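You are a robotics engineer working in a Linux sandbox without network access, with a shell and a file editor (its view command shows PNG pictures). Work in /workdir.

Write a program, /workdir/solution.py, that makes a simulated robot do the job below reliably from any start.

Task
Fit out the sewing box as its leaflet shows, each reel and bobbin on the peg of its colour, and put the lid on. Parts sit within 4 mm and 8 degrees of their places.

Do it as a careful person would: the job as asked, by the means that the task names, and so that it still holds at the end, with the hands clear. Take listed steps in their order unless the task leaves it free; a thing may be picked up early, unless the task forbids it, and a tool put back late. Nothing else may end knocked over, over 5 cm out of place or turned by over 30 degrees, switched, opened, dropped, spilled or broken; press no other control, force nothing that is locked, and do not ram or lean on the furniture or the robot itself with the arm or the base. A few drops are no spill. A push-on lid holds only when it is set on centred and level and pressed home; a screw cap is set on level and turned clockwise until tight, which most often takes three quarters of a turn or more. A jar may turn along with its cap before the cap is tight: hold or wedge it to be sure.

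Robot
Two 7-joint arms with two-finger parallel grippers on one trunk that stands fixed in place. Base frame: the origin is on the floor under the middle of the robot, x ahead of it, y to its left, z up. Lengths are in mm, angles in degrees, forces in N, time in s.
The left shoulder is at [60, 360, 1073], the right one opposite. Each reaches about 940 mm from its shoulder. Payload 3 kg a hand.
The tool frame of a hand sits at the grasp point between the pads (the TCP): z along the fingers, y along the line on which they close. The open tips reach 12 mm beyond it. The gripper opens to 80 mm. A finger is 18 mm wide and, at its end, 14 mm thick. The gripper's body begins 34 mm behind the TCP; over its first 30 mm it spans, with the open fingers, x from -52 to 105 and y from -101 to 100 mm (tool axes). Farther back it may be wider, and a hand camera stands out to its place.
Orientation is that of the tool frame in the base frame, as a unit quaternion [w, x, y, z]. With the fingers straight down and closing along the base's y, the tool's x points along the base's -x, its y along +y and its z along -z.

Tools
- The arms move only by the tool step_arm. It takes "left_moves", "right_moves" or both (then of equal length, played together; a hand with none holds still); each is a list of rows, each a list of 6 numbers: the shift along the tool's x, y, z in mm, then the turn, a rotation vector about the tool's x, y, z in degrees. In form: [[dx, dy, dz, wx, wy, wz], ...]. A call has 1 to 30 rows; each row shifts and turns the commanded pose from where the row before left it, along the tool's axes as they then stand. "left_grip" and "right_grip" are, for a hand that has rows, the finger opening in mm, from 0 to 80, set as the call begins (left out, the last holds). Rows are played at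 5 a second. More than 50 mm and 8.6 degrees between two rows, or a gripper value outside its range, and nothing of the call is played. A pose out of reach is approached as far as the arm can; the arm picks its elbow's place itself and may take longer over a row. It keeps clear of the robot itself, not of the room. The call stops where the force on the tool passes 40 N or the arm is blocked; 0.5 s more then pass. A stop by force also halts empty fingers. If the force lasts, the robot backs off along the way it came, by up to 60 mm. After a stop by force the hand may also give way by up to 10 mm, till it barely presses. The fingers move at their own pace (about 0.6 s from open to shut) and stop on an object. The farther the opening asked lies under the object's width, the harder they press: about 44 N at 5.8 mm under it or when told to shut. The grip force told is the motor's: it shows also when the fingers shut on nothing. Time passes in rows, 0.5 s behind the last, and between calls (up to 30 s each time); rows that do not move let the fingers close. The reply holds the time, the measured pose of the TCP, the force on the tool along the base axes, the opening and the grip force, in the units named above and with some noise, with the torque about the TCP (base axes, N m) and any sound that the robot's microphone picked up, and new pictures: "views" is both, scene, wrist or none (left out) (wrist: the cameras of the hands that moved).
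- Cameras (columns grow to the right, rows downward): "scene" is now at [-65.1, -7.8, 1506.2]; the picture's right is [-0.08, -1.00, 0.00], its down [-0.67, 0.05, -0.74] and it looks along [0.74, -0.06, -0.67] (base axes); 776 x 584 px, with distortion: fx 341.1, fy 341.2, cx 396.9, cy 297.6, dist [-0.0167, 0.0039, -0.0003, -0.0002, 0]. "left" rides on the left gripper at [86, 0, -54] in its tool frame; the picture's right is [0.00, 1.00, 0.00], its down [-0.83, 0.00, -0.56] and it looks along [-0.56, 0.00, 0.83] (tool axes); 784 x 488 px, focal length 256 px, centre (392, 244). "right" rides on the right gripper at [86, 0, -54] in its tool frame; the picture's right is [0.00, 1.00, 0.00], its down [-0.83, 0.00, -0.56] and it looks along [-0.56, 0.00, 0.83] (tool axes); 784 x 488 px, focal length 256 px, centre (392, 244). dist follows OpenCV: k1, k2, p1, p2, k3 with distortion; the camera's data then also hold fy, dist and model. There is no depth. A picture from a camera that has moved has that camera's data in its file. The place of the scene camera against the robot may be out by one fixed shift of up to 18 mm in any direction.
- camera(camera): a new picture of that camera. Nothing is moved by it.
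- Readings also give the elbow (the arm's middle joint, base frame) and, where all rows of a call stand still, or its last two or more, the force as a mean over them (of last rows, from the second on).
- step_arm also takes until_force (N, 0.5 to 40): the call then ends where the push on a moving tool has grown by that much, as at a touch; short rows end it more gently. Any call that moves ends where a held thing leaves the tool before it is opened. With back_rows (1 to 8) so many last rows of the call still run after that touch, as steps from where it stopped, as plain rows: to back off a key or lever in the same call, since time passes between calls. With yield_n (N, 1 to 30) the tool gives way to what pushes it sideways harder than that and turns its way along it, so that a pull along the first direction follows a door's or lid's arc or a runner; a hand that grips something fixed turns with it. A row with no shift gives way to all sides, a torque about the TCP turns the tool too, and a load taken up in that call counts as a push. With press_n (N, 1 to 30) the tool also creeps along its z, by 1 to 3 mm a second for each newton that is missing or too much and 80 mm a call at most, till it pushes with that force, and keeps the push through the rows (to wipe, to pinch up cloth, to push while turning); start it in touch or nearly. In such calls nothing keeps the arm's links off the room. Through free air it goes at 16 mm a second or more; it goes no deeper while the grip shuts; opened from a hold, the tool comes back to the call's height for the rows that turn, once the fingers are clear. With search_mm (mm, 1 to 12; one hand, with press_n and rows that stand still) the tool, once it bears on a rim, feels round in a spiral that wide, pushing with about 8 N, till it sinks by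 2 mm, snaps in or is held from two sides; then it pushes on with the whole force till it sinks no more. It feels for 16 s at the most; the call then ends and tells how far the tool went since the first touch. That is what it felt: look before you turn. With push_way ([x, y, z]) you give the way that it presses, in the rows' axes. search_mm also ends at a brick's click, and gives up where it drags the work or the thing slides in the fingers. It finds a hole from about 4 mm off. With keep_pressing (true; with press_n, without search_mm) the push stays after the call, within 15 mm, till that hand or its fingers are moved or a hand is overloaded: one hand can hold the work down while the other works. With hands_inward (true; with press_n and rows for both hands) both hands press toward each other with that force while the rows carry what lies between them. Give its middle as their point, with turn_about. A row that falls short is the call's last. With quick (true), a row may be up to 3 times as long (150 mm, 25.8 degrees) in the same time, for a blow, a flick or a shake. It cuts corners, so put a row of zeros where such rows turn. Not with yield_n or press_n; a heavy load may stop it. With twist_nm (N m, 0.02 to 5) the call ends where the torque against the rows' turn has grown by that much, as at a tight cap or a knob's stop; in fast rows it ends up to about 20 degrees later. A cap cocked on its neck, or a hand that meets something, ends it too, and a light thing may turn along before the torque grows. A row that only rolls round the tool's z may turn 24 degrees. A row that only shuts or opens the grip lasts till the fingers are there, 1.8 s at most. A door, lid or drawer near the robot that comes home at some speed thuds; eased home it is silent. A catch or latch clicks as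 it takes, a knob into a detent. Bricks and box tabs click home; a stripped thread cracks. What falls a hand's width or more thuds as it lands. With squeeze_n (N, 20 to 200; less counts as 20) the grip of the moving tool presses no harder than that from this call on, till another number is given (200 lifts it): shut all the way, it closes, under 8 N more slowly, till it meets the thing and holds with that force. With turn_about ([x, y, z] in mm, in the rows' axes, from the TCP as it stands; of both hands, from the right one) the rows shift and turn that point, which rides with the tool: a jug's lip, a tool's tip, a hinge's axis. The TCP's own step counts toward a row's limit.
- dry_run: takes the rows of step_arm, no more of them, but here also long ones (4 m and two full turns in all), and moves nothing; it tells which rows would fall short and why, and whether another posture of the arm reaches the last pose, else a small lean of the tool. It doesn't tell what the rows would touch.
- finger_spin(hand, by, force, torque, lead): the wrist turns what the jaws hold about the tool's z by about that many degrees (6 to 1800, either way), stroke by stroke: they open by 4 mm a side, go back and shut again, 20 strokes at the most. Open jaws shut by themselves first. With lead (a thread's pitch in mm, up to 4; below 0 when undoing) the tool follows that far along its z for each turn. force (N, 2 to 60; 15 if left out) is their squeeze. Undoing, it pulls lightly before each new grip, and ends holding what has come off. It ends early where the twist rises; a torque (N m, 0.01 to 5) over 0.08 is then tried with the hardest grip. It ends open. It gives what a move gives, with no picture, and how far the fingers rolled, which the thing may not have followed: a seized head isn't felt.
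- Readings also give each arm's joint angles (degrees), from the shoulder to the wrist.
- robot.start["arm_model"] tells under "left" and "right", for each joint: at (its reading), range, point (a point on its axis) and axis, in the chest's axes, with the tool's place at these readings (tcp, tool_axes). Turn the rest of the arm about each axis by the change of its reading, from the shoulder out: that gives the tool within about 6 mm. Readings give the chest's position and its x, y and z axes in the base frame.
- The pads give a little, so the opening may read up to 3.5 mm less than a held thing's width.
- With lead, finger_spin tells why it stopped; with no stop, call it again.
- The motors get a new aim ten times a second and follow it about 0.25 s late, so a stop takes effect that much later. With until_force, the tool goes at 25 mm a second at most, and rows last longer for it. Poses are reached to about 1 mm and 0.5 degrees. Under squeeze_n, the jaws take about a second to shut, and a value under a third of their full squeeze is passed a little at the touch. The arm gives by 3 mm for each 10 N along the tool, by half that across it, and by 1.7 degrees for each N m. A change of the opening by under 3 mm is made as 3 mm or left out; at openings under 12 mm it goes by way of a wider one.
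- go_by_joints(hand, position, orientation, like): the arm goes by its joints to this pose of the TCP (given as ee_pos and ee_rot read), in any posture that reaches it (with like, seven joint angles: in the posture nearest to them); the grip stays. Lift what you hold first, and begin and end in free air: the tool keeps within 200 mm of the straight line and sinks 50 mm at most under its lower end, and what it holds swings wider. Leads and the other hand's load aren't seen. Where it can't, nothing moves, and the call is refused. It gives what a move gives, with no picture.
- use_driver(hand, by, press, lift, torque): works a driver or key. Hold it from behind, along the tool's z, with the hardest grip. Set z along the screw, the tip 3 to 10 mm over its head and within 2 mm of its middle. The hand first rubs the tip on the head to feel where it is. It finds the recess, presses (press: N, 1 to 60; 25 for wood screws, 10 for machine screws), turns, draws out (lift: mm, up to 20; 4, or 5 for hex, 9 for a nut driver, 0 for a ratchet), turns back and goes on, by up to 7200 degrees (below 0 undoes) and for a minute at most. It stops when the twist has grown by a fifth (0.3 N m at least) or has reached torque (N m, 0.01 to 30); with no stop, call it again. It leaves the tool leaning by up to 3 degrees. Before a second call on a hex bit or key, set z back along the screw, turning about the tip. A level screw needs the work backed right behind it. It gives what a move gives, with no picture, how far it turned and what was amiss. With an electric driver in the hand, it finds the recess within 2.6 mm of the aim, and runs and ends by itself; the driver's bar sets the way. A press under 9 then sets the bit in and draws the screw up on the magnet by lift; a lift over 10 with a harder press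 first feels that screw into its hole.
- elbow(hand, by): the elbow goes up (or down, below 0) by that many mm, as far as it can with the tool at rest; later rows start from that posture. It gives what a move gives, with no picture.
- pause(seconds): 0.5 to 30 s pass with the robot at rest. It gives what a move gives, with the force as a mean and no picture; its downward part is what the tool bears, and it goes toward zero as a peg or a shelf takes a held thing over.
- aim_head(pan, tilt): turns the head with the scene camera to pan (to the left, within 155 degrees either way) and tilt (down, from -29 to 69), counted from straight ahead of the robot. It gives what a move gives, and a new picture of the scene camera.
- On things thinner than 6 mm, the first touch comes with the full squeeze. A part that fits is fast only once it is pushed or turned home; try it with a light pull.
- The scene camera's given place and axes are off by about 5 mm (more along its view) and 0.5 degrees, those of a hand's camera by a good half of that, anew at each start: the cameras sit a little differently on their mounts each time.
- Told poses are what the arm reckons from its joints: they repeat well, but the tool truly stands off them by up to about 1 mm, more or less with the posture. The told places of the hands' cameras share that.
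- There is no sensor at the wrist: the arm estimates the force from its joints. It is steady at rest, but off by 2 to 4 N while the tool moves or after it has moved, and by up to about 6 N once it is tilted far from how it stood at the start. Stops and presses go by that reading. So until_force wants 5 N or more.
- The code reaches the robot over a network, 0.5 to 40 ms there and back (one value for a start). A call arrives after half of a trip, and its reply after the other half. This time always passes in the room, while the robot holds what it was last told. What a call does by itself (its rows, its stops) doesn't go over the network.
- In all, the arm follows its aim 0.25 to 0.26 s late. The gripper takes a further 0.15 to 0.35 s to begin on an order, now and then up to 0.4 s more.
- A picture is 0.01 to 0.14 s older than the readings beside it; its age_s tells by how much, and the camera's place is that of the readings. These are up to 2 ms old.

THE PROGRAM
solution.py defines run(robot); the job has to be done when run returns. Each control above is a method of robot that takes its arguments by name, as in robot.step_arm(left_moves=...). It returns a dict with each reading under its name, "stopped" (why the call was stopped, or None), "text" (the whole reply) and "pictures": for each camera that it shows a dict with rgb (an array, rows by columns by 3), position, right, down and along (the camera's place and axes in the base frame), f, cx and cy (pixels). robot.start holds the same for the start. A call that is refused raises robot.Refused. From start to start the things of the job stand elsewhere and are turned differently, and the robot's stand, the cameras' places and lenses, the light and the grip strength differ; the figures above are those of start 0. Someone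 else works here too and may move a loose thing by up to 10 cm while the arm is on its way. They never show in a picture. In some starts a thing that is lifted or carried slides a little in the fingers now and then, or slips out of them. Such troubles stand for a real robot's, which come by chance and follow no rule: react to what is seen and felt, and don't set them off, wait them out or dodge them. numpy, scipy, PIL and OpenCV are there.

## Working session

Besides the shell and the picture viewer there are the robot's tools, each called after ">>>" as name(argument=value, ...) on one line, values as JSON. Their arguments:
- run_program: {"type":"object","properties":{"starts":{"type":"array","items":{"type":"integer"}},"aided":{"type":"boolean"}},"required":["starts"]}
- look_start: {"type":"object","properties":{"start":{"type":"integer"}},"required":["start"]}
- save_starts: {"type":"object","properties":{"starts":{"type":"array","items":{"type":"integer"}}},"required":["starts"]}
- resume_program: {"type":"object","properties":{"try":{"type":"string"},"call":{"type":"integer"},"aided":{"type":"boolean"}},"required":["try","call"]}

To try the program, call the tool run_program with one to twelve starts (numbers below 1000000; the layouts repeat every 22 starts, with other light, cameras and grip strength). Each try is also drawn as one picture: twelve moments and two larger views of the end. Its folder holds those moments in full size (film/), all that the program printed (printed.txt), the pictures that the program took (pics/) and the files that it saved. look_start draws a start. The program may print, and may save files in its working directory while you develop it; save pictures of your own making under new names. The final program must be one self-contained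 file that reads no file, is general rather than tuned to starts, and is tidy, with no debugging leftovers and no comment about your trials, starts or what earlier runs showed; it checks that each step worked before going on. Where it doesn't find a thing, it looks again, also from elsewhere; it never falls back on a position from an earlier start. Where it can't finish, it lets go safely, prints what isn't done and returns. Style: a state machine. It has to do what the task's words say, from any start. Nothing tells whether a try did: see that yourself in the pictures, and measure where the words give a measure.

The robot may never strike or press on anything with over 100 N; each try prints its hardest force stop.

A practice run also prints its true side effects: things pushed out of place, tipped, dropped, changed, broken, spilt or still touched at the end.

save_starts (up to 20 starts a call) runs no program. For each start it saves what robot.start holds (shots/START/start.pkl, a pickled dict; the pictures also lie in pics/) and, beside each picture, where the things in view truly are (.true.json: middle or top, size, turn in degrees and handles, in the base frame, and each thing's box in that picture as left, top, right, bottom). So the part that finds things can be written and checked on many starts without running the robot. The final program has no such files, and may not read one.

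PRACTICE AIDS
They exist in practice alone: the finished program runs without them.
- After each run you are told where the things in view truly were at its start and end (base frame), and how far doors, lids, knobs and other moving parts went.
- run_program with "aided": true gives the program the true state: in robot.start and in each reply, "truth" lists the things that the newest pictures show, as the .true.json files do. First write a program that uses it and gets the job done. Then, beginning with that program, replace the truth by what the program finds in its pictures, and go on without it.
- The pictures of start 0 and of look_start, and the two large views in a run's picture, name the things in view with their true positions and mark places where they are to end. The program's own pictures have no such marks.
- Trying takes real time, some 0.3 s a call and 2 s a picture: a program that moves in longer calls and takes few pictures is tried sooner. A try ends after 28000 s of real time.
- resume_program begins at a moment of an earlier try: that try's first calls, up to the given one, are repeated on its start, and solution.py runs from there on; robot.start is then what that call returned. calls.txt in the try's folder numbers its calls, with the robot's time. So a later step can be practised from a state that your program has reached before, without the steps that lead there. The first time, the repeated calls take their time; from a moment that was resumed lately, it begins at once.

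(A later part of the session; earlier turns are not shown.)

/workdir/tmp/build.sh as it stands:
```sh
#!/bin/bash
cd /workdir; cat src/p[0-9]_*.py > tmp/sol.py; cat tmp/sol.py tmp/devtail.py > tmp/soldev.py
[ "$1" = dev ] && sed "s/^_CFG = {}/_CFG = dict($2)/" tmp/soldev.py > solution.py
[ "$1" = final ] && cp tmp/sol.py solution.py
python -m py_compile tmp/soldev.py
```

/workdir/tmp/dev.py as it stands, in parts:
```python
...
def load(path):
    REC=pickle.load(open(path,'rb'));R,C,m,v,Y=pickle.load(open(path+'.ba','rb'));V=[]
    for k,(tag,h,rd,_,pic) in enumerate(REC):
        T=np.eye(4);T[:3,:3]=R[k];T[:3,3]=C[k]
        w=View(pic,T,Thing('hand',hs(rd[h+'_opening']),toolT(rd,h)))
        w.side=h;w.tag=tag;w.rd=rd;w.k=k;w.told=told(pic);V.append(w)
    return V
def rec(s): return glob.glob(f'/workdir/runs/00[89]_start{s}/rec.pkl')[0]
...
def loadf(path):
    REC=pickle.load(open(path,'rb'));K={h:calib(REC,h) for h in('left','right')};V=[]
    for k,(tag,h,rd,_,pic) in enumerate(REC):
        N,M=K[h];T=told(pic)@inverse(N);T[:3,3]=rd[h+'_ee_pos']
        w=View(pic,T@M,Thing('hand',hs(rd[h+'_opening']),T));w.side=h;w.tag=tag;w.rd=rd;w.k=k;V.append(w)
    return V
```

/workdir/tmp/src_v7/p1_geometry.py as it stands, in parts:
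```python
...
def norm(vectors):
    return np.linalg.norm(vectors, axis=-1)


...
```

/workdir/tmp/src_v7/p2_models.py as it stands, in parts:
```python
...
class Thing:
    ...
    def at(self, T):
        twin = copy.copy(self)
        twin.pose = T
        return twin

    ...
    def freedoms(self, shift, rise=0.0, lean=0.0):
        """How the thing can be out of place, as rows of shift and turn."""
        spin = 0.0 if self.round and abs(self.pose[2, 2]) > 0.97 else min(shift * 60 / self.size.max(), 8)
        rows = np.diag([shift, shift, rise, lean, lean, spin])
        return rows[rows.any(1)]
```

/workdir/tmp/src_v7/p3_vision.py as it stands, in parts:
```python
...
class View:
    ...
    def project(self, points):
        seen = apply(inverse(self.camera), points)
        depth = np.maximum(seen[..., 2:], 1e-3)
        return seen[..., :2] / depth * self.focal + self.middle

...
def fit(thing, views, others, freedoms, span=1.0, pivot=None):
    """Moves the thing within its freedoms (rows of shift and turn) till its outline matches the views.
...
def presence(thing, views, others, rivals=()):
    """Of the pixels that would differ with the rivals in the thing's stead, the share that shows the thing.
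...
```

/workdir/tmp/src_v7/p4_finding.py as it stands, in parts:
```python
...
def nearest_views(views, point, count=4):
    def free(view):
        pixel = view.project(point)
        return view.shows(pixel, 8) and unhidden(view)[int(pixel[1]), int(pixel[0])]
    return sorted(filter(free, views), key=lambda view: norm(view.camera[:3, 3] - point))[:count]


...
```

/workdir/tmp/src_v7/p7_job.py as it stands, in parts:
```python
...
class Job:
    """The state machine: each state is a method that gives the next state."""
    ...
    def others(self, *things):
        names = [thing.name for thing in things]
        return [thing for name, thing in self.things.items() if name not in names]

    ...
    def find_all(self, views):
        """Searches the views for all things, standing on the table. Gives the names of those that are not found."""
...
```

```bash
cd /workdir && sed -n 341,660p src/p7*.py; cat tmp/devtail.py
```

```text
        sights = [self.sight_in_hand(view, screw([0, 0, -sink, *angle * tool[:3, 1]], tool[:3, 3]) @ tool @ before)
                  for sink in (0, 4, 8) for angle in np.linspace(-swing, swing, 7)]
        least = max(unmoved + 0.15, 0.6 * support, max(map(first, sights)) - 0.06)
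        moved, sight = max(((presence(shape.at(tool @ sight[1]), [view], self.others(), [shape.at(tool @ before)]), sight)
                            for sight in sights if sight[0] > least), key=first, default=(0, None))
        if moved > 0.6:
            self.hold, self.sight = self.hold @ before @ inverse(sight[1]), sight
            self.mind_part()

    # ------------------------------------------------------------ states

    def survey(self):
        for self.arm in self.arms:
            self.arm.swing(self.arm.home)
            self.travel(self.arm.home, 80)
        self.arm, views = None, []
        for arm in self.arms:
            views += self.look_around(arm, SURVEY)
            arm.calibrate(views[-len(SURVEY):])
        missing = self.find_all(views)
        if missing:
            for arm in self.arms[::-1]:
                views += self.look_around(arm, SECOND_SURVEY)
            missing = self.find_all(views)
        if missing:
            return self.give_up(f'not found: {", ".join(missing)}')
        self.box_start = self.things['box'].place
        self.map_ground()
        return self.choose

    def choose(self):
        name = self.next_step()
        if name is None:
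            return self.finish
        all_upright = all(thing.upright for thing in self.others())
        if 'thimble' not in self.fitted and all_upright and self.tries['draw'] < 5 and self.room_to_draw()[0] >= 6:
            return self.draw_box
        self.tries[name] += 1
        if self.tries[name] > TRIES:
            return self.give_up(f'the {name} would not go in')
        self.part, self.receiver = self.things[name], self.things[self.steps[name].receiver]
        self.plan = self.plan_fitting(self.part) if self.part.upright or name in SLOTS else None
        return self.approach if self.plan else self.make_way

    def make_way(self):
        """No one grip takes the part to its place: first moves it, or what is in its way."""
        wanted = self.part
        for self.plan in self.remedies(wanted):
            self.part, self.receiver = self.plan.part, None
            self.tries[self.part.name, wanted.name] += 1
            return self.approach
        return self.give_up(f'no grip takes the {wanted.name} to its place')

    def draw_box(self):
        """Hooks the fingers behind the front wall and draws the box closer, so that the hands reach all of it."""
        self.tries['draw'] += 1
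        box, distance, points = self.things['box'], self.room_to_draw()[0], hand_skin(30)
        hooks = np.array([tool_pose((-45, 0, LIP_TOP + 5), yaw, tilt) for yaw in (0, 180) for tilt in range(-20, 21, 5)])
        costs = np.abs(angles_of(hooks)[1]) / 5
        for things, shift in ((self.others(), 0), (self.others(*self.assembly()), distance + 10)):
            reliefs = {margin: relief(things, self.ground, margin) for margin in MARGINS}
            costs = costs + rate_poses(pose(-shift) @ box.pose @ hooks, self.arms, reliefs, points)[0]
        if np.isinf(costs.min()):
            return self.choose
        arm, k = np.unravel_index(costs.argmin(), costs.shape)
        fingers = apply(hooks[k], points)
        play = fingers[fingers[:, 2] < LIP_TOP, 0].min() + INSIDE[0]
        self.use(self.arms[arm])
        self.travel(raised(box.pose @ hooks[k], 70), 30)
        view = self.look()
        if not self.locate(box, [view], 2, 1):
            self.locate_box(box, [view])
        elif self.move(box.pose @ hooks[k], until_force=8):
            start = self.arm.pose
            self.move(pose(-distance - play) @ start, stride=4, until_force=20)
            for thing in self.assembly():
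                thing.pose = pose(min(self.arm.pose[0, 3] - start[0, 3] + play, 0)) @ thing.pose
            self.move(pose(4) @ self.arm.pose)
        self.move(raised(self.arm.pose, 80))
        self.locate(box, [self.look()], 3, 1)
        return self.choose

    def approach(self):
        """Comes down on the part, and looks twice on the way."""
        part, hold = self.part, self.plan.hold
        part.pose = self.plan.start
        self.use(self.plan.arm)
        self.travel(raised(part.pose @ hold, 80), self.plan.opening)
        views = [self.look()]
        if not self.locate(part, views, 3):
            return self.back_off
        above = np.clip(part.corners()[:, 2].max() + 16 - (part.pose @ hold)[2, 3], 10, 35)
        if not self.move(raised(part.pose @ hold, above), until_force=10):
            return self.back_off
        views.append(self.look())
        if presence(part, views[1:], self.others()) < 0.4 or not self.locate(part, views, 1, 1):
            return self.back_off
        self.move(raised(part.pose @ hold, above - 3))
        return self.descend

    def descend(self):
        goal = self.part.pose @ self.plan.hold
        self.move(goal, stride=3, until_force=8)
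        if norm(self.arm.pose[:3, 3] - goal[:3, 3]) > 3:
            return self.back_off
        return self.grasp if self.plan.grip.width else self.drag

    def drag(self):
        """Presses on the part and draws it along."""
        arm, part, goal = self.arm, self.part, self.plan.goal
        self.move(raised(arm.pose, -25), stride=1, until_force=5)
        end = goal @ inverse(self.plan.start) @ arm.aim
        self.move(*[arm.aim] * 6, end, stride=max(norm((end - arm.aim)[:3, 3]) / 20, 1.5), press_n=5)
        arm.aim = arm.pose.copy()
        self.move(raised(arm.pose, 20), stride=4)
        self.move(raised(arm.pose, 60), opening=80)
        part.pose = goal
        return self.check

    def back_off(self):
        self.hold = None
        self.arm.shunned.append(self.plan.start @ self.plan.hold)
        self.move(raised(self.arm.pose, 60), stride=10)
        return self.lay_down if self.offered else self.search_again

    def grasp(self):
        part, arm = self.part, self.arm
        arm.grip(0, squeeze_n=20 if self.step.soft else 200)
        if not self.holding():
            arm.grip(self.plan.opening)
            return self.back_off
        if self.offered:
            giver = self.offered.arm
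            giver.grip(40)
            giver.follow([giver.pose @ pose(z=-110)], stride=15)
            self.offered = None
            del self.things[giver.side]
            giver.withdraw()
        view, across = self.look(), arm.pose[:3, 1]
        part.pose = pose(*across * (across @ (arm.pose[:3, 3] - (part.pose @ self.plan.hold)[:3, 3]))) @ part.pose
        self.held_shape = part.squashed((arm.opening + 1) / self.plan.grip.width) if self.step.soft else part
        fit(self.held_shape, [view], self.others(), [(*0.4 * across, 0, 0, 0), *part.freedoms(0.3)], 1, arm.pose[:3, 3])
        self.plan.start = part.pose = self.held_shape.pose
        self.hold, self.sight = inverse(part.pose) @ arm.pose, self.sight_in_hand(view, part.pose)
        self.lifted.add(part.name)
        self.seat = inverse(self.receiver.pose) @ self.plan.goal if self.receiver else None
        return self.offer if self.aloft(self.plan.goal) else self.carry

    def offer(self):
        """Holds a divider that lay flat up on its edge, for the other hand to take."""
        arm, part = self.arm, self.part
        self.move(raised(arm.pose, 15), stride=4)
        self.travel(arm.home)
        there = arm.reach_out(self.plan.goal @ self.plan.hold)
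        self.mind_part()
        self.things[arm.side] = arm.hand(arm.side)
        self.offered, self.plan = self.plan, self.plan_fitting(part, self.things[arm.side]) if there else None
        self.hold, self.receiver = None, self.things['box']
        if not self.plan:
            return self.lay_down
        self.arm, part.pose = self.plan.arm, self.plan.start
        self.travel(raised(part.pose @ self.plan.hold, 30), self.plan.opening)
        return self.descend

    def lay_down(self):
        """The other hand could not take the divider: it goes back to where it lay."""
        self.use(self.offered.arm)
        self.arm.withdraw()
        self.take_back()
        self.arm.shunned.append(self.plan.start @ self.plan.hold)
        return self.put_back

    def carry(self):
        self.move(raised(self.arm.pose, 15), stride=4)
        self.travel(self.tool_at(0, 0, self.entry() + 40))
        self.tries['insert'] = 0
        return self.align

    def align(self):
        """Looks from two heights, and brings the part just over its place."""
        self.move(self.tool_at(0, 0, self.entry() + 40), stride=10, until_force=10)
        views = [self.look()]
        self.follow_slide(views[0])
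        if self.receiver and not self.locate_box(self.receiver, views):
            return self.put_back
        if norm((self.tool_at(0, 0, 0) - self.arm.pose)[:2, 3]) > 15:
            return self.carry
        self.move(self.tool_at(0, 0, self.entry() + 8), stride=10, until_force=10)
        views.append(self.look())
        self.follow_slide(views[1])
        if self.receiver and not self.step.press:
            self.locate(self.receiver, views, 0.7, 1)
        return self.insert

    def insert(self):
        """Lowers the part by feel. Where it catches, aims again, each time a little to another side.

        A part that jams when it is well in is let go, to settle: pulling it out might lift the box.
        """
        arm, entry, fall = self.arm, self.entry(), self.plan.fall
        nudge = pose(*apply(pose(yaw=angles_of(arm.pose)[0]), (*NUDGES[self.tries['insert']], 0)))
        lead = self.receiver and self.step.lead or ((0, 0, entry + 3), (0, 0, max(entry - 10, fall)))
        way = [nudge @ self.tool_at(*mark) for mark in (*lead, (0, 0, fall))]
        if self.move(way[0], until_force=10) and self.move(*way[1:-1], stride=1.3, until_force=8):
            self.move(way[-1], stride=2.5, until_force=8)
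        self.tries['insert'] += 1
        shortfall = arm.pose[2, 3] - way[-1][2, 3]
        if shortfall < max(2.4 + 0.4 * self.tries['insert'], entry - fall - WELL_IN):
            return self.release
        if not self.receiver and self.tries['insert'] > 2:
            return self.release
        self.move(raised(arm.pose, max(way[0][2, 3] - arm.pose[2, 3], 0) + 5), stride=3)
        return self.align if self.tries['insert'] < len(NUDGES) else self.put_back

    def put_back(self):
        """The part will not go in as it is held: takes it back to where it stood, or to the table, for a new grip."""
        part, plan = self.part, self.plan
        self.arm.shunned.append(plan.goal @ plan.hold)
        if self.aloft(plan.start):
            rest = pose(yaw=yaw_of(plan.goal)) @ part.rest(0, self.table)
            plan.start = next(free_spots(part, rest, self.others(part), self.ground, self.forecourt())) @ rest
        self.receiver, plan.goal, plan.fall = None, plan.start, 0.0
        return self.carry

    def release(self):
        arm = self.arm
        if self.receiver and self.step.press:
            self.move(raised(arm.pose, -9), stride=1.2, until_force=self.step.press)
            self.move(raised(arm.pose, 0.5))
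        self.part.pose = self.tool_at(0, 0, 0) @ inverse(self.hold)
        self.hold = None
        arm.grip(self.plan.opening)
        self.move(raised(arm.pose, 30), stride=5)
        self.move(raised(arm.pose, 45), opening=80)
        return self.check

    def check(self):
        if self.plan.grip is not self.step.grip:
            return self.search_again
        views = [self.look()]
        if norm(self.part.place - self.part.at(self.seat_of(self.part)).place) < 20:
            return self.accept if self.sits(self.part, views) else self.search_again
        return self.choose if self.locate(self.part, views, 2) else self.search_again

    def accept(self):
        self.part.pose = self.seat_of(self.part)
        self.fitted.append(self.part.name)
        self.tries['retreat'] = 0
        for arm in self.arms:
            arm.shunned.clear()
        return self.choose

    def search_again(self):
        """The part is not where it was thought to be: looks around there, then all over the table."""
        part, arm = self.part, self.arm_near(self.part.place)
        x, y = np.clip(part.place[0], 600, 750), part.place[1] * arm.sign
        for arms, viewpoints in (([arm], [(x + dx, y + dy, 900, yaw) for dx, dy, yaw in CLOSE_SURVEY]),
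                                 (self.arms, SURVEY), (self.arms, SECOND_SURVEY)):
            views = [view for arm in arms for view in self.look_around(arm, viewpoints)]
            self.review_neighbours(part, views)
            if self.due(part) and self.sits(part, nearest_views(views, self.seat_of(part)[:3, 3])):
                return self.accept
            score, at = self.find_again(part, views)
            if score > SEEN and (score < SURE or not part.at(at).upright or part.name == 'tape measure'):
                views = self.circle(part.at(at))
                score, at = max((score - 0.1, at), self.find_again(part.at(at), views), key=first)
            if score > FOUND_AGAIN:
                self.enter(part.name, at, views)
                self.map_ground()
                return self.choose
        return self.give_up(f'not found: {part.name}')

    def retreat(self):
        """Something unforeseen has stopped the arm: lifts the hand clear, and begins the step anew."""
        self.tries['retreat'] += 1
        if self.tries['retreat'] > 4 or self.extent is None:
            return self.give_up('the arm is hindered')
        with contextlib.suppress(Hindered):
            self.move(raised(self.arm.pose, 50), stride=10)
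        if self.offered:
            return self.lay_down
        if self.hold is None and self.plan:
            self.arm.shunned.append(self.plan.start @ self.plan.hold)
        return self.choose if self.hold is None else self.put_back

    def give_up(self, reason):
        print(f'Stopped, {reason}. Not done: {", ".join(name for name in self.steps if name not in self.fitted)}.')
        return self.finish

    def finish(self):
        """Sets down whatever is still held, and takes the hand away."""
        if self.offered:
            self.take_back()
        arm = self.arm
        if self.hold is not None:
            self.hold = None
            with contextlib.suppress(Hindered):
                self.move(raised(arm.pose, self.table + 12 - arm.pose[2, 3]), stride=5, until_force=6)
            arm.grip(self.plan.opening)
            self.move(raised(arm.pose, 60), stride=10)
        self.travel(arm.home, 80)

    def advance(self, state):
        """Runs a state and gives the next one, which is a recovery if the state is cut short."""
        try:
            return state()
        except Slipped:
            return self.back_off
        except (Hindered, self.arms[0].robot.Refused):
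            return None if state == self.finish else self.retreat


def run(robot):
    job = Job(robot)
    state = job.survey
    while state:
        state = job.advance(state)


# ================= development only
import pickle as _pk, time as _time, traceback as _tb, os as _os
np.set_printoptions(precision=2, suppress=True, linewidth=220)
_CFG = {}
_LOG = [None]
def log(*a):
    if _LOG[0]: print(*a, file=_LOG[0], flush=True)
def _six(T): return np.r_[T[:3, 3], rotation_of(T)]
_fit = fit
_QUIET = [0]
def fit(thing, views, others, freedoms, span=1.0, pivot=None):
    b = thing.pose.copy(); s = _fit(thing, views, others, freedoms, span, pivot)
    if not _QUIET[0]:
        log('    fit', thing.name, [getattr(v, 'k', None) for v in views], 'sup %.2f' % s, 'at', thing.pose[:3, 3], 'd', thing.pose[:3, 3] - b[:3, 3], rotation_of(thing.pose @ inverse(b)))
    return s
_search = search
def search(thing, views, others, *a, **k):
    _QUIET[0] += 1; t0 = _time.process_time()
    try: r = _search(thing, views, others, *a, **k)
    finally: _QUIET[0] -= 1
    log('    search', thing.name, a[1:], None if r[1] is None else (r[1][:3, 3].round(1), round(yaw_of(r[1])), round(lean_of(r[1]))), '%.2f' % r[0], '%.0fs' % (_time.process_time() - t0))
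    return r
_hunt = hunt
def hunt(thing, views, others, table):
    _QUIET[0] += 1; t0 = _time.process_time()
    try: r = _hunt(thing, views, others, table)
    finally: _QUIET[0] -= 1
    if not _QUIET[0]: log('    hunt', thing.name, len(views), thing.at(r[1]).place.round(1), round(yaw_of(r[1])), 'lean', round(lean_of(r[1])), '%.2f' % r[0], '%.0fs' % (_time.process_time() - t0))
    return r
_presence = presence
def presence(thing, views, others, rivals=()):
    p = _presence(thing, views, others, rivals)
    if not _QUIET[0] and p < 0.7: log('    presence', thing.name, '%.2f' % p)
    return p
_fs = Job.follow_slide
def _fs2(self, view):
    h = self.hold.copy(); s0 = self.sight[0]; _QUIET[0] += 1
    try: _fs(self, view)
    finally: _QUIET[0] -= 1
    if not np.allclose(h, self.hold): log('    SLIDE', _six(h @ inverse(self.hold)), '%.2f > %.2f' % (s0, self.sight[0]))
Job.follow_slide = _fs2
_look = Arm.look
_VIEWS = {}
def _look2(self):
    v = _look(self); v.k = self.robot.n
    if getattr(self.robot, 'replay', False): _VIEWS[v.k] = v
    return v
Arm.look = _look2
class _Rec:
    def __init__(s, robot):
        s.r = robot; s.start = robot.start; s.Refused = robot.Refused; s.n = 0; s.armed = 0; s.watch = None; s.told = set(); s.dice = np.random.default_rng(int(robot.start['pictures']['scene']['rgb'].sum()) + _CFG.get('seed', 0)); s.f = open('calls.pkl', 'wb'); s.dump('start', {}, robot.start)
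    def dump(s, name, kw, r):
        d = dict(r); d['pictures'] = {k: {**p, 'rgb': cv2.imencode('.png', p['rgb'])[1]} for k, p in r.get('pictures', {}).items()}
        _pk.dump((name, kw, d), s.f); s.f.flush()
    def __getattr__(s, name):
        def call(**kw):
            h = 'left' if 'left_moves' in kw else 'right'; rows = kw.get(h + '_moves', [])
            if s.armed and name == 'step_arm' and len(rows) >= 9 and 'until_force' not in kw:
                k = int(s.dice.integers(2, len(rows) - 1)); w, s.armed = s.armed, 0
                s.r.step_arm(**{h + '_moves': rows[:k]})
                s.r.step_arm(**{h + '_moves': (rows[k:k + 1] + [STILL] * 2), h + '_grip': min(w + 8, 80)})
                r = dict(s.r.step_arm(**{h + '_moves': [STILL] * 5, h + '_grip': 0})); r['stopped'] = 'STAGED: the held thing left the tool'
            else: r = getattr(s.r, name)(**kw)
            s.n += 1; s.dump(name, kw, r); _logcall(s.n, name, kw, r)
            for t in r.get('truth', []) if s.watch else []:
                if s.watch in t['name'] and t.get('tilt') and str(t) not in s.told: s.told.add(str(t)); log('    TRUTH', t['name'], t['centre'], t['yaw'], 'tilt', t['tilt'])
            return r
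        return call
def _logcall(n, name, kw, r):
    h = 'left' if 'left_moves' in kw else 'right'
    if 'right_ee_pos' not in r: log('  #%d' % n, name, r['text'][:200]); return
    o = {k: v for k, v in kw.items() if 'moves' not in k}
    extra = ' OUT_OF_REACH' if 'out of reach' in r['text'] else ''
    if 'search_mm' in kw or r.get('sound') or 'heard' in r['text']: extra += ' TEXT ' + r['text'][:260].replace('\n', '|')
    log('  #%d' % n, h[0], len(kw.get(h + '_moves', [])), o or '', 't%.0f' % r['t'], r[h + '_ee_pos'], 'F', r[h + '_contact_force'], 'o', r[h + '_opening'], ('STOP ' + r['stopped'][:60]) if r['stopped'] else '', extra)
def _drive(job, hook=None):
    state = job.survey
    while state:
        log('STATE', state.__name__, job.part.name if job.part else '')
        if state.__name__ == 'approach':
            p = job.plan; log('    plan', p.arm.side, 'cost %.1f' % p.cost, 'fall %.1f' % p.fall, 'pick', np.array(angles_of(p.start @ p.hold)), '%.0f' % p.arm.stretch(p.start @ p.hold), 'place', np.array(angles_of(p.goal @ p.hold)), '%.0f' % p.arm.stretch(p.goal @ p.hold), 'hold', p.hold[:3, 3], 'open', p.opening, 'lean %.0f>%.0f>%.0f' % (lean_of(p.start), lean_of(p.goal), lean_of(p.rest)), 'roll %.2f %.2f' % ((p.start @ p.hold)[2, 1], (p.goal @ p.hold)[2, 1]), 'to', job.receiver.name if job.receiver else p.goal[:3, 3])
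        if hook: hook(job, state.__name__)
        state = job.advance(state)
    log('END', len(job.fitted), {k: v for k, v in job.tries.items() if v > 1})
_DROPPED = set()
def _stage(job, state):
    rec = job.arms[0].robot
    if state == 'choose' and _CFG.get('last') in job.fitted + list(_SKIPPED): job.steps = {k: v for k, v in job.steps.items() if k in job.fitted}
    if state == 'carry' and job.receiver and job.part.name not in _DROPPED and any(w in job.part.name for w in _CFG.get('drop', ())):
        _DROPPED.add(job.part.name); rec.armed = job.plan.grip.width; rec.watch = job.part.name.split()[-1]
    if state == 'align': rec.armed = 0
    if state == 'insert' and job.receiver and job.step.loose and _CFG.get('off') and job.part.name not in _DROPPED:
        _DROPPED.add(job.part.name); d = rec.dice.uniform(-6, 6, 2); job.seat = pose(*d) @ job.seat @ pose(yaw=rec.dice.uniform(-25, 25)); log('    STAGED offset', d)
_SKIPPED = set()
_give_up = Job.give_up
def _give_up2(self, reason):
    name = self.next_step(); log('FAILED', name, reason)
    if not _CFG or name is None or self.extent is None or name in ('rack', 'long divider') or self.hold is not None or self.offered: return _give_up(self, reason)
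    gone = {name, name.replace('reel', 'bobbin')}; _SKIPPED.update(gone)
    self.steps = {k: v for k, v in self.steps.items() if k not in gone}
    return self.choose
Job.give_up = _give_up2
def run(robot):
    _LOG[0] = open('log.txt', 'w')
    try: _drive(Job(_Rec(robot)), _stage if _CFG else None)
    except Exception: log(_tb.format_exc()); print('CRASH', _tb.format_exc()[-300:])
```

```bash
cd /workdir/tmp && ./build.sh && cat det2.py | head -50; cat d4.py | head -40; cat plansim.py | head -70; cat sm.sh
```

```text
from dev import *
class R:
    start=pickle.load(open('/workdir/shots/0/start.pkl','rb'))
S0=sol.search;SC={}
def s2(t,*a,**k):
    r=S0(t,*a,**k);SC[t.name]=r[0];return r
sol.search=s2
for s in map(int,sys.argv[1:]):
    t0=time.time();V=[v for v in loadf(rec(s)) if v.tag in('s0','s1','s2','s4')];job=Job(R());miss=job.find_all(V)
    P=pickle.load(open(f'/workdir/tmp/det{s}.pkl','rb'));o=[]
    for n,t in job.things.items():
        e=norm(P[n][:3,3]-t.pose[:3,3]);a=0 if t.round else wrap(yaw_of(P[n])-yaw_of(t.pose))
        if n=='lid': a=wrap(2*a)/2
        if e>2 or abs(a)>1.5: o.append((n,round(e,1),round(a)))
    print(s,round(time.time()-t0),miss,o,{n:round(float(x),2) for n,x in SC.items() if x<.75},flush=True)
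from dev import *
for s in map(int,sys.argv[1:]):
    V=[v for v in loadf(rec(s)) if v.tag in('s0','s1','s2','s4')]
    P=pickle.load(open(f'/workdir/tmp/det{s}.pkl','rb'));M={n:Thing(n,x) for n,x in catalogue().items()};o=[];O=[]
    for n in ('box','lid','rack','holder'):
        sc,at=search(M[n],V,O,740.)
        b=M[n].at(at);near=nearest_views(V,b.place);r=b.at(b.flipped(2));fit(r,near,O,r.freedoms(2))
        if n!='lid': o.append('%s %.0f %.2f'%(n,wrap(yaw_of(P[n])-yaw_of(at)),presence(r,near,O,[b])))
        O.append(b)
    print(s,o)
from dev import *
class R:
    start=pickle.load(open('/workdir/shots/0/start.pkl','rb'))
def setup(s):
    job=Job(R());P=pickle.load(open(f'/workdir/tmp/det{s}.pkl','rb'))
    job.things={n:job.models[n].at(p) for n,p in P.items()};job.things['holder'].solids=holder_solids(False)
    if abs(yaw_of(P['lid']))>90: job.things['lid'].pose=P['lid']@pose(yaw=180)
    job.table=P['box'][2,3];job.box_start=job.things['box'].place;job.map_ground();return job
def sim(job,until=None,out=None):
    out=[] if out is None else out
    for _ in range(40):
        if next((n for n in job.steps if n not in job.fitted),None)==until: break
        st=job.choose()
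        if st.__name__=='draw_box':
            d=job.room_to_draw()[0];out.append(f'PULL{d}')
            for t in job.assembly(): t.pose=pose(-d)@t.pose
            continue
        if st.__name__=='make_way': st=st();out.append('RELAY')
        if st.__name__!='approach': out.append('FAIL');break
        p=job.plan;nm=''.join(w[0] for w in job.part.name.split())
        out.append(f"{nm}:{p.arm.side[0]}{p.cost:.0f}/{angles_of(p.start@p.hold)[1]:.0f}/{angles_of(p.goal@p.hold)[1]:.0f}"+(f"^{p.fall:.0f}" if p.fall>0 else '')+(f"@{p.hold[1,3]:.0f}" if abs(p.hold[1,3])>9 else '')+('!' if p.opening<p.grip.width+8 else ''))
        job.part.pose=p.rest
        if job.receiver: job.accept()
    return out
if __name__=='__main__':
    for s in map(int,sys.argv[1:]):
        t0=time.time();o=sim(setup(s))
        print(s,round(time.time()-t0),' '.join(x for x in o if ':' not in x or int(x.split(':')[1][1:].split('/')[0])>4 or '@' in x or '!' in x or x[:2]=='l:'),flush=True)
#!/bin/bash
for d in /workdir/runs/$1_*; do echo "== $(basename $d) $(grep '^END' $d/log.txt | cut -c1-200) lid: $(grep '    fit lid' $d/log.txt | tail -1 | sed 's/.*sup//; s/ d .*//; s/  */ /g') box: $(grep '    fit box' $d/log.txt | tail -1 | sed 's/.*sup//; s/ d .*//; s/  */ /g')"
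awk '/^STATE/{part=$3" "$4" "$5; if($2=="insert"){n++; if(n>1)print "reinsert",part} if($2=="carry")n=0} /^STATE (search|make_way|put_back|offer|lay_down|drag|retreat|back_off)/{print $2,part} /SLIDE|FAILED|OUT_OF|Error|left the tool|STAGED/{print part,$0}' $d/log.txt | sed 's/  */ /g; s/\[ /[/g; s/ \]/]/g; s/ F \[.*STOP/ /; s/: the held.*//' | cut -c1-100 | head -${2:-25} | tr '\n' ';'; echo; done
```

```bash
cd /workdir/tmp && export OMP_NUM_THREADS=1 OPENBLAS_NUM_THREADS=1; (python det2.py $(seq 0 10) > d_a.txt 2>&1 &  python det2.py $(seq 11 21) > d_b.txt 2>&1; wait); cat d_a.txt d_b.txt
```

```text
0 14 [] [('box', np.float64(2.7), 0), ('lid', np.float64(3.6), 0), ('button tin', np.float64(2.7), 0), ('tape measure', np.float64(2.3), 0), ('pincushion', np.float64(2.9), 0), ('needle case', np.float64(2.2), 0), ('red reel', np.float64(2.4), 0), ('yellow reel', np.float64(2.2), 0), ('green reel', np.float64(2.2), 0), ('blue reel', np.float64(2.2), 0), ('thimble', np.float64(2.3), 0), ('red bobbin', np.float64(2.2), 0), ('yellow bobbin', np.float64(2.1), 0), ('green bobbin', np.float64(2.1), 0), ('blue bobbin', np.float64(2.1), 0)] {'blue reel': 0.71}
1 14 [] [('box', np.float64(2.5), 0), ('lid', np.float64(3.6), 0), ('button tin', np.float64(3.6), 0), ('tape measure', np.float64(2.2), 0), ('pincushion', np.float64(3.1), 0), ('needle case', np.float64(2.3), 0), ('red reel', np.float64(2.3), 0), ('yellow reel', np.float64(2.2), 0), ('green reel', np.float64(2.4), 0), ('blue reel', np.float64(2.3), 0), ('thimble', np.float64(2.3), 0), ('red bobbin', np.float64(2.3), 0), ('yellow bobbin', np.float64(2.2), 0), ('green bobbin', np.float64(2.4), 0), ('blue bobbin', np.float64(2.2), 0)] {'blue reel': 0.71}
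2 14 [] [('lid', np.float64(2.5), 0)] {'blue reel': 0.75}
3 13 [] [('lid', np.float64(2.5), 0), ('button tin', np.float64(2.2), 0)] {'blue reel': 0.74}
4 14 [] [] {}
5 13 [] [('box', np.float64(3.1), 0), ('lid', np.float64(3.0), 0), ('button tin', np.float64(3.1), 0), ('tape measure', np.float64(3.0), 0), ('pincushion', np.float64(3.1), 0), ('needle case', np.float64(2.7), 0), ('red reel', np.float64(2.8), 0), ('yellow reel', np.float64(2.5), 0), ('green reel', np.float64(2.7), 0), ('blue reel', np.float64(3.2), 0), ('thimble', np.float64(3.0), 0), ('red bobbin', np.float64(2.5), 0), ('yellow bobbin', np.float64(2.5), 0), ('green bobbin', np.float64(2.8), 0), ('blue bobbin', np.float64(2.6), 0)] {'green reel': 0.75, 'blue reel': 0.68}
6 14 [] [('box', np.float64(2.1), 0), ('lid', np.float64(3.0), 0), ('button tin', np.float64(2.9), 0), ('tape measure', np.float64(2.0), 0), ('pincushion', np.float64(2.6), 0), ('needle case', np.float64(2.1), 0), ('blue bobbin', np.float64(2.1), 0)] {'blue reel': 0.66}
7 13 [] [('box', np.float64(2.2), 0), ('lid', np.float64(3.2), 0), ('button tin', np.float64(3.0), 0), ('pincushion', np.float64(2.2), 0), ('yellow reel', np.float64(2.6), 0), ('thimble', np.float64(2.1), 0), ('green bobbin', np.float64(2.1), 0)] {}
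8 14 [] [] {'blue reel': 0.71}
9 13 [] [] {'needle case': 0.74, 'blue reel': 0.75}
10 14 [] [] {}
11 14 [] [('lid', np.float64(2.4), 0)] {'blue reel': 0.72}
12 14 [] [('lid', np.float64(2.1), 0)] {}
13 13 [] [('box', np.float64(2.6), 0), ('lid', np.float64(3.4), 0), ('button tin', np.float64(3.3), 0), ('tape measure', np.float64(2.2), 0), ('pincushion', np.float64(2.6), 0), ('needle case', np.float64(2.1), 0), ('red reel', np.float64(2.2), 0), ('yellow reel', np.float64(2.2), 0), ('green reel', np.float64(2.7), 0), ('blue reel', np.float64(2.3), 0), ('thimble', np.float64(2.3), 0), ('red bobbin', np.float64(2.2), 0), ('yellow bobbin', np.float64(2.1), 0), ('green bobbin', np.float64(2.2), 0), ('blue bobbin', np.float64(2.3), 0)] {}
14 13 [] [] {'blue reel': 0.73}
15 13 [] [] {}
16 13 [] [('lid', np.float64(2.4), 0), ('button tin', np.float64(2.5), 0), ('needle case', np.float64(2.0), 0)] {'blue reel': 0.7}
17 14 [] [] {}
18 13 [] [('second short divider', np.float64(2.0), 0)] {'needle case': 0.63}
19 14 [] [] {'blue reel': 0.73}
20 13 [] [('box', np.float64(2.1), 0), ('lid', np.float64(3.3), 0), ('button tin', np.float64(2.3), 0), ('tape measure', np.float64(2.1), 0), ('pincushion', np.float64(2.4), 0), ('green reel', np.float64(2.1), 0), ('blue reel', np.float64(2.2), 0)] {'needle case': 0.69, 'green reel': 0.72, 'blue reel': 0.61}
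21 14 [] [] {}
```

```bash
cd /workdir/tmp && export OMP_NUM_THREADS=1 OPENBLAS_NUM_THREADS=1; (python plansim.py $(seq 0 10) > d_a.txt 2>&1 &  python plansim.py $(seq 11 21) > d_b.txt 2>&1; wait); cat d_a.txt d_b.txt
```

```text
0 3 PULL17 ld:r8/20/20@-60 PULL25 rr:r6/25/25^6 t:r14/30/30^6 p:r6/-25/-25^17 bt:r5/-20/-20^16 l:l0/5/5
1 3 PULL35 ld:l7/5/5@60 ssd:l3/5/5@10 PULL7 rr:r6/30/30^12 yb:r5/25/25^1 t:r15/30/30^6 p:r8/-35/-35^17 bt:r6/-25/-25^16 l:l1/10/10
2 3 PULL27 ld:l6/20/20@-30 rr:r8/30/30^4 yr:l5/25/25^10 yb:r6/30/30^6 gb:r6/15/15^2 PULL15 t:r14/30/30^7 p:r5/-10/-10^16 tm:r5/0/0^18 bt:r6/-25/-25^16 l:l2/-20/-20
3 4 PULL39 ld:l6/5/5@45 rr:r7/30/30^5 yr:r5/25/25^3 RELAY p:r7/-35/-35^17 bt:r6/-25/-25^16 l:l1/5/5
4 3 PULL32 ld:l7/5/5@-60 rr:r7/30/30^4 yr:l7/15/15^9 PULL10 p:r7/-35/-35^14 bt:r10/-45/-45^16 l:l1/10/10
5 4 PULL41 ld:l6/5/5@45 rr:r6/30/30^12 yr:l7/20/20^9 yb:r5/25/25^1 RELAY p:r5/10/10^16 bt:r5/-20/-20^16 l:l1/5/5
6 3 PULL11 ld:l13/5/5@90 ssd:l4/10/10@20 PULL31 rr:r6/25/25^10 yb:r5/25/25^1 t:r14/30/30^7 p:r6/-25/-25^17 bt:r5/-15/-15^15 l:l0/5/5
7 4 PULL39 ld:l6/5/5@45 rr:r7/30/30^13 yb:r5/30/30^1 RELAY p:r5/-20/-20^17 bt:r7/-35/-35^16 l:l1/5/5
8 3 PULL42 rr:r6/25/25^6 t:r14/30/30^7 p:r5/-10/-10^16 bt:r6/-25/-25^16 l:l3/-25/-25
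9 3 PULL42 ld:l5/10/10@-30 t:r14/30/30^7 p:r12/-45/-45^14 bt:r6/-25/-25^16 l:l0/5/5
10 4 PULL40 ld:l6/5/5@45 ssd:l3/5/5@10 rr:r6/30/30^13 yb:r5/25/25^1 RELAY p:r6/-25/-25^17 bt:r6/-25/-25^16 l:l1/5/5
11 3 PULL42 ld:l6/5/5@45 rr:r6/25/25^10 t:l9/30/30^8 p:r5/-15/-15^16 bt:r7/-35/-35^16 l:l0/5/5
12 3 PULL26 ld:r6/15/15@-60 PULL16 rr:r6/25/25^10 t:r14/30/30^7 p:r5/-15/-15^16 bt:r6/-25/-25^16 l:l0/5/5
13 3 PULL25 ld:l7/10/10@60 ssd:l3/10/10@10 PULL17 rr:r6/30/30^12 t:r14/30/30^7 p:r5/-20/-20^17 bt:r5/-15/-15^15 l:l0/5/5
14 3 PULL30 ld:l8/5/5@60 ssd:l3/10/10@10 PULL12 rr:r6/25/25^6 t:r14/30/30^7 p:r5/10/10^16 bt:r6/-25/-25^16 l:l0/5/5
15 3 PULL9 PULL33 p:r5/-10/-10^16 bt:r8/-40/-40^16 l:l3/-25/-25
16 3 PULL35 ld:l7/5/5@60 rr:r7/30/30^12 yr:l8/20/20^9 PULL7 t:l5/15/15 p:r5/10/10^16 bt:r7/-35/-35^16 l:l0/5/5
17 3 PULL35 ld:l7/5/5@60 ssd:l3/5/5@10 PULL7 rr:r6/25/25^2 t:l5/20/20^8 p:r5/-15/-15^16 bt:r5/-20/-20^16 l:l0/5/5
18 3 PULL42 ld:l5/5/5@45 rr:r6/25/25^2 t:r14/30/30^7 p:r5/-10/-10^16 bt:r5/-25/-25^16 l:l0/5/5
19 3 PULL42 rr:r6/25/25^10 t:r14/30/30^6 p:r5/-15/-15^16 bt:r9/-40/-40^16 l:l0/5/5
20 3 PULL13 ld:l10/10/10@90 ssd:l3/15/15@10 PULL29 rr:r6/25/25^10 rb:r6/25/25^2 t:r14/30/30^7 p:r6/-30/-30^17 bt:r5/-20/-20^16 l:l0/5/5
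21 3 PULL42 ld:l5/5/5@30 rr:r6/25/25^2 t:r14/30/30^7 p:r14/-45/-45^14 bt:r6/-30/-30^16 l:l0/5/5
```

```bash
cd /workdir/tmp && cat dev.py | head -60; cat > d6.py <<'E'
from dev import *
class R:
    start=pickle.load(open('/workdir/shots/0/start.pkl','rb'))
for s,n in ((20,'blue reel'),(6,'blue reel'),(18,'needle case'),(20,'green reel')):
    V=[v for v in loadf(rec(s)) if v.tag in('s0','s1','s2','s4')];job=Job(R());job.find_all(V)
    t=job.things[n];near=nearest_views(V,t.place);O=job.others(t)
    print(s,n,t.place,fit(t.at(t.pose),near,O,t.freedoms(1)),presence(t,near,O),[round(presence(t,[v],O),2) for v in near],[round(float(norm(v.camera[:3,3]-t.place))) for v in near])
    ims=[]
    for v in near:
        p=v.project(t.place).astype(int);im=(np.clip(v.image,0,1.2)*200).astype(np.uint8)
        im=cv2.copyMakeBorder(im,40,40,40,40,0)[p[1]:p[1]+80,p[0]:p[0]+80];ims.append(cv2.resize(im,None,fx=3,fy=3,interpolation=0))
    globals().setdefault('A',[]).append(np.hstack(ims))
cv2.imwrite('a.png',np.vstack(A)[...,::-1])
E
python d6.py
```

```text
import sys,pickle,glob,time
sys.path.insert(0,'/workdir/tmp')
from sol import *
import sol
np.set_printoptions(precision=2,suppress=True,linewidth=200)
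HS={}
def hs(w):
    w=round(w*2)/2
    if w not in HS: HS[w]=hand_solids(w)
    return HS[w]
_a=np.radians(34.0)
def told(pic):
    M=np.array([pic['right'],pic['down'],pic['along']]).T;u,s,vt=np.linalg.svd(M)
    T=np.eye(4);T[:3,:3]=u@vt;T[:3,3]=pic['position'];return T
def toolT(rd,h):
    q=rd[h+'_ee_rot'];T=np.eye(4);T[:3,:3]=Rotation.from_quat([*q[1:],q[0]]).as_matrix();T[:3,3]=rd[h+'_ee_pos'];return T
def load(path):
    REC=pickle.load(open(path,'rb'));R,C,m,v,Y=pickle.load(open(path+'.ba','rb'));V=[]
    for k,(tag,h,rd,_,pic) in enumerate(REC):
        T=np.eye(4);T[:3,:3]=R[k];T[:3,3]=C[k]
        w=View(pic,T,Thing('hand',hs(rd[h+'_opening']),toolT(rd,h)))
        w.side=h;w.tag=tag;w.rd=rd;w.k=k;w.told=told(pic);V.append(w)
    return V
def rec(s): return glob.glob(f'/workdir/runs/00[89]_start{s}/rec.pkl')[0]
def draw(view,things,others=(),centre=None,half=None,size=520,spacing=3,gam=.8):
    P=[Outline(view,t,list(others)+list(things),spacing) for t in things]
    px=np.vstack([o.pixels for o in P])
    if centre is None:
        lo,hi=px.min(0),px.max(0);c=(lo+hi)/2;half=half or (hi-lo).max()/2+8
    else: c=view.project(np.array(centre,float))
    S=size/(2*half);g=np.mgrid[:size,:size][::-1].transpose(1,2,0)
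    uv=(c-(g-size/2)/S).astype('f4')
    im=cv2.remap(view.image,uv[...,0],uv[...,1],cv2.INTER_CUBIC)
    im=np.ascontiguousarray((255*np.clip(im/1.25,0,1)**gam).astype('u1')[...,::-1])
    for p in px:
        q=(c-p)*S+size/2;cv2.circle(im,(int(q[0]*4),int(q[1]*4)),5,(255,255,0),-1,cv2.LINE_AA,2)
    cv2.putText(im,str(getattr(view,'k','')),(4,16),0,.55,(0,0,255),2)
    return im
def sheet(ims,cols,out='/workdir/tmp/a.png'):
    ims=list(ims)
    while len(ims)%cols: ims.append(ims[0]*0)
    cv2.imwrite(out,np.vstack([np.hstack(ims[i:i+cols]) for i in range(0,len(ims),cols)]))
def best_views(V,p,n,side=None):
    o=[]
    for v in V:
        if side and v.side!=side: continue
        px=v.project(np.array(p,float))
        if v.shows(px,30) and (px[1]<300 or abs(px[0]-392)<70): o.append((norm(v.camera[:3,3]-p),v.k))
    return [V[k] for d,k in sorted(o)[:n]]
def calib(REC,side):
    E=[r for r in REC if r[1]==side];N=inverse(toolT(E[0][2],side))@told(E[0][4]);Z=pose(z=5000)
    vs=[View(r[4],Z@N,None) for r in E if r[2][side+'_opening']>79];H=Thing('hand',hand_solids(80),Z.copy())
    for v in vs: v.hand=H
    fit(H,vs,[],np.diag([3,3,3,.2,.2,.2]),1.5,Z[:3,3]+N[:3,3])
    return N,inverse(H.pose)@Z@N
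def loadf(path):
    REC=pickle.load(open(path,'rb'));K={h:calib(REC,h) for h in('left','right')};V=[]
    for k,(tag,h,rd,_,pic) in enumerate(REC):
        N,M=K[h];T=told(pic)@inverse(N);T[:3,3]=rd[h+'_ee_pos']
        w=View(pic,T@M,Thing('hand',hs(rd[h+'_opening']),T));w.side=h;w.tag=tag;w.rd=rd;w.k=k;V.append(w)
20 blue reel [ 728.94 -301.89  759.84] 0.5181058495821727 0.6927463910176439 [np.float64(0.68), np.float64(0.73), np.float64(0.66), np.float64(0.69)] [230, 259, 312, 324]
6 blue reel [ 608.79 -135.94  759.94] 0.5807453416149069 0.7311701081612586 [np.float64(0.67), np.float64(0.74), np.float64(0.77), np.float64(0.76)] [228, 305, 316, 348]
18 needle case [ 716.96 -353.93  768.04] 0.5276381909547738 0.7372423454072443 [np.float64(0.72), np.float64(0.68), np.float64(0.75), np.float64(0.81)] [216, 231, 307, 350]
20 green reel [ 728.74 -356.39  759.84] 0.7312138728323699 0.702826725403818 [np.float64(0.7), np.float64(0.69), np.float64(0.65), np.float64(0.76)] [229, 243, 320, 362]
```

View /workdir/tmp/a.png

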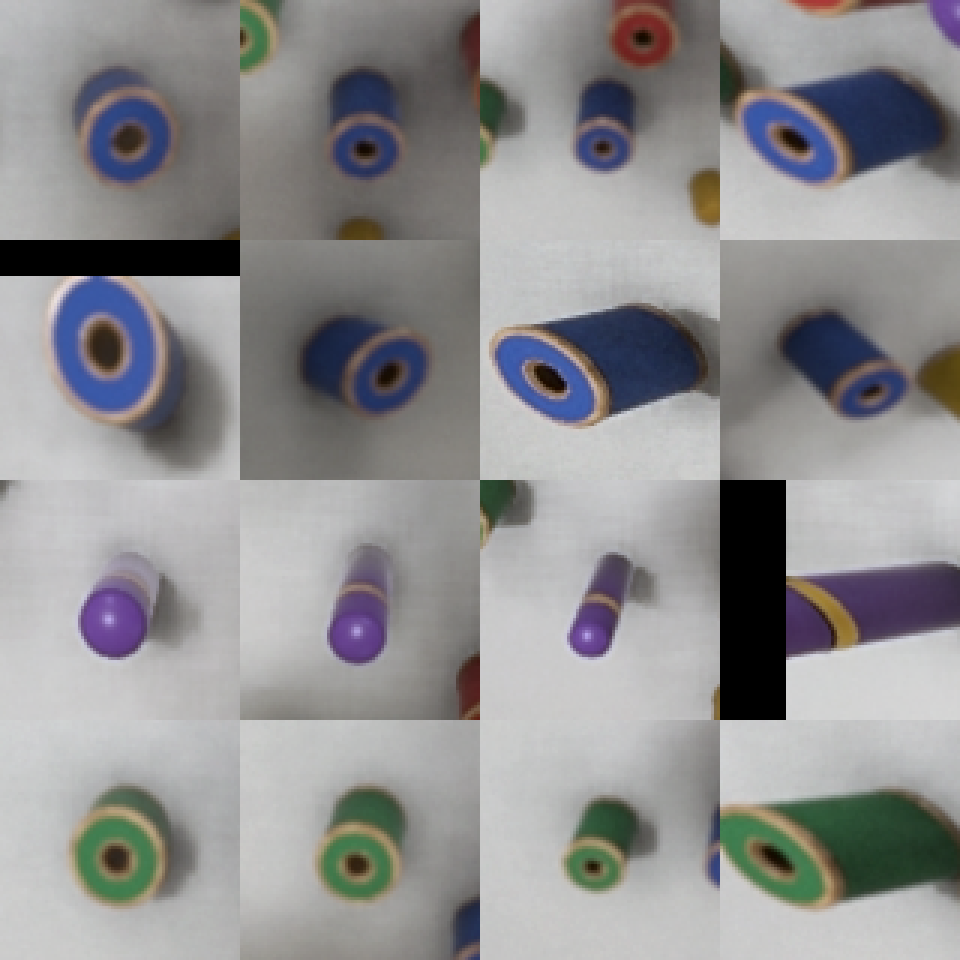

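```bash
cd /workdir/tmp && cat > d7.py <<'E'
from dev import *
class R:
    start=pickle.load(open('/workdir/shots/0/start.pkl','rb'))
F=sol.favours;C={}
def f2(c,a,b):
    r=F(c,a,b);C.setdefault((str(a),str(b)),[]).extend(r);return r
for s,n in ((20,'blue reel'),(6,'blue reel'),(18,'needle case'),(20,'green reel')):
    V=[v for v in loadf(rec(s)) if v.tag in('s0','s1','s2','s4')];job=Job(R());job.find_all(V)
    t=job.things[n];near=nearest_views(V,t.place);O=job.others(t)
    sol.favours=f2;C.clear();presence(t,near,O);sol.favours=F
    print(s,n,job.table,{k:(len(v),round(float(np.mean(v)),2)) for k,v in C.items()})
    u=t.at(t.pose);print('  with rise',fit(u,near,O,t.freedoms(2,2)),u.place,presence(u,near,O))
E
python d7.py
```

```text
20 blue reel 741.6942108922383 {('hole', 'table'): (277, 0.92), ('blue', 'table'): (3949, 0.83), ('beech', 'table'): (1381, 0.25)}
  with rise 0.652542372881356 [ 730.09 -301.48  757.58] 0.7320156695156695
6 blue reel 741.7863116131902 {('hole', 'table'): (251, 0.92), ('blue', 'table'): (3587, 0.87), ('beech', 'table'): (1243, 0.3)}
  with rise 0.6993865030674846 [ 608.9  -136.14  758.29] 0.7696850393700787
18 needle case 740.1911429444074 {('brass', 'table'): (363, 0.29), ('purple', 'table'): (4630, 0.77)}
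  with rise 0.56 [ 716.69 -353.84  769.09] 0.7417868589743589
20 green reel 741.6942108922383 {('hole', 'table'): (271, 0.94), ('green', 'table'): (3830, 0.71), ('beech', 'table'): (1343, 0.63)}
  with rise 0.85 [ 729.68 -356.62  757.77] 0.739966709820603
```

```bash
cd /workdir/tmp && cat sd4.py; ls *.pkl | grep -v det; cat ed.py
```

```text
from sd1 import *
for f in sys.argv[1]:
  for r in pickle.load(open('sdres_%s.pkl'%f,'rb')):
    if 'rs' not in r or r['s0']<0.2 or r['u']>0.92*r['s0']: continue
    o=[o for o in cases(r['run']) if any(e['k']==r['k'] for e in o['later'])][0];e=[e for e in o['later'] if e['k']==r['k']][0]
    before=o['sight'][1]
    view=mkview(e);j=J(o,e);tool=e['tool'];b=j.held_shape.at(tool@before)
    c=[(s,presence(j.held_shape.at(tool@T),[view],j.o,[b]),T) for s,T in r['rs'] if s>r['u']+0.1]
    if not c: continue
    def sh(x):
        d=x[2]@inverse(before);return '| %.2f %.2f '%x[:2]+str(np.r_[d[[0,2],3],rotation_of(d)[1]].round(1))
    b1=max(c,key=first);b2=max(c,key=lambda x:x[0]+0.5*x[1])
    print(r['run'][1:3]+r['run'][-3:],r['k'],r['name'][:11].ljust(11),'s0 %.2f u %.2f'%(r['s0'],r['u']),sh(b1),sh(b2) if b2 is not b1 else '')
c1.pkl
c2.pkl
cal.pkl
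cases_16_31.pkl
cases_16_37.pkl
cases_16_38.pkl
cases_16_41.pkl
cases_16_44.pkl
cols.pkl
p005.pkl
poses22.pkl
q005.pkl
sdres_a.pkl
sdres_b.pkl
sdres_c.pkl
slide_17_46.pkl
slide_17_47.pkl
slide_17_48.pkl
slide_17_49.pkl
slide_17_50.pkl
slide_17_52.pkl
def sub(path, *pairs):
    p='/workdir/src/'+path; s=open(p).read()
    for a,b in zip(pairs[::2],pairs[1::2]):
        assert s.count(a)>=1, (path, a[:70])
        s=s.replace(a,b)
    open(p,'w').write(s)
```

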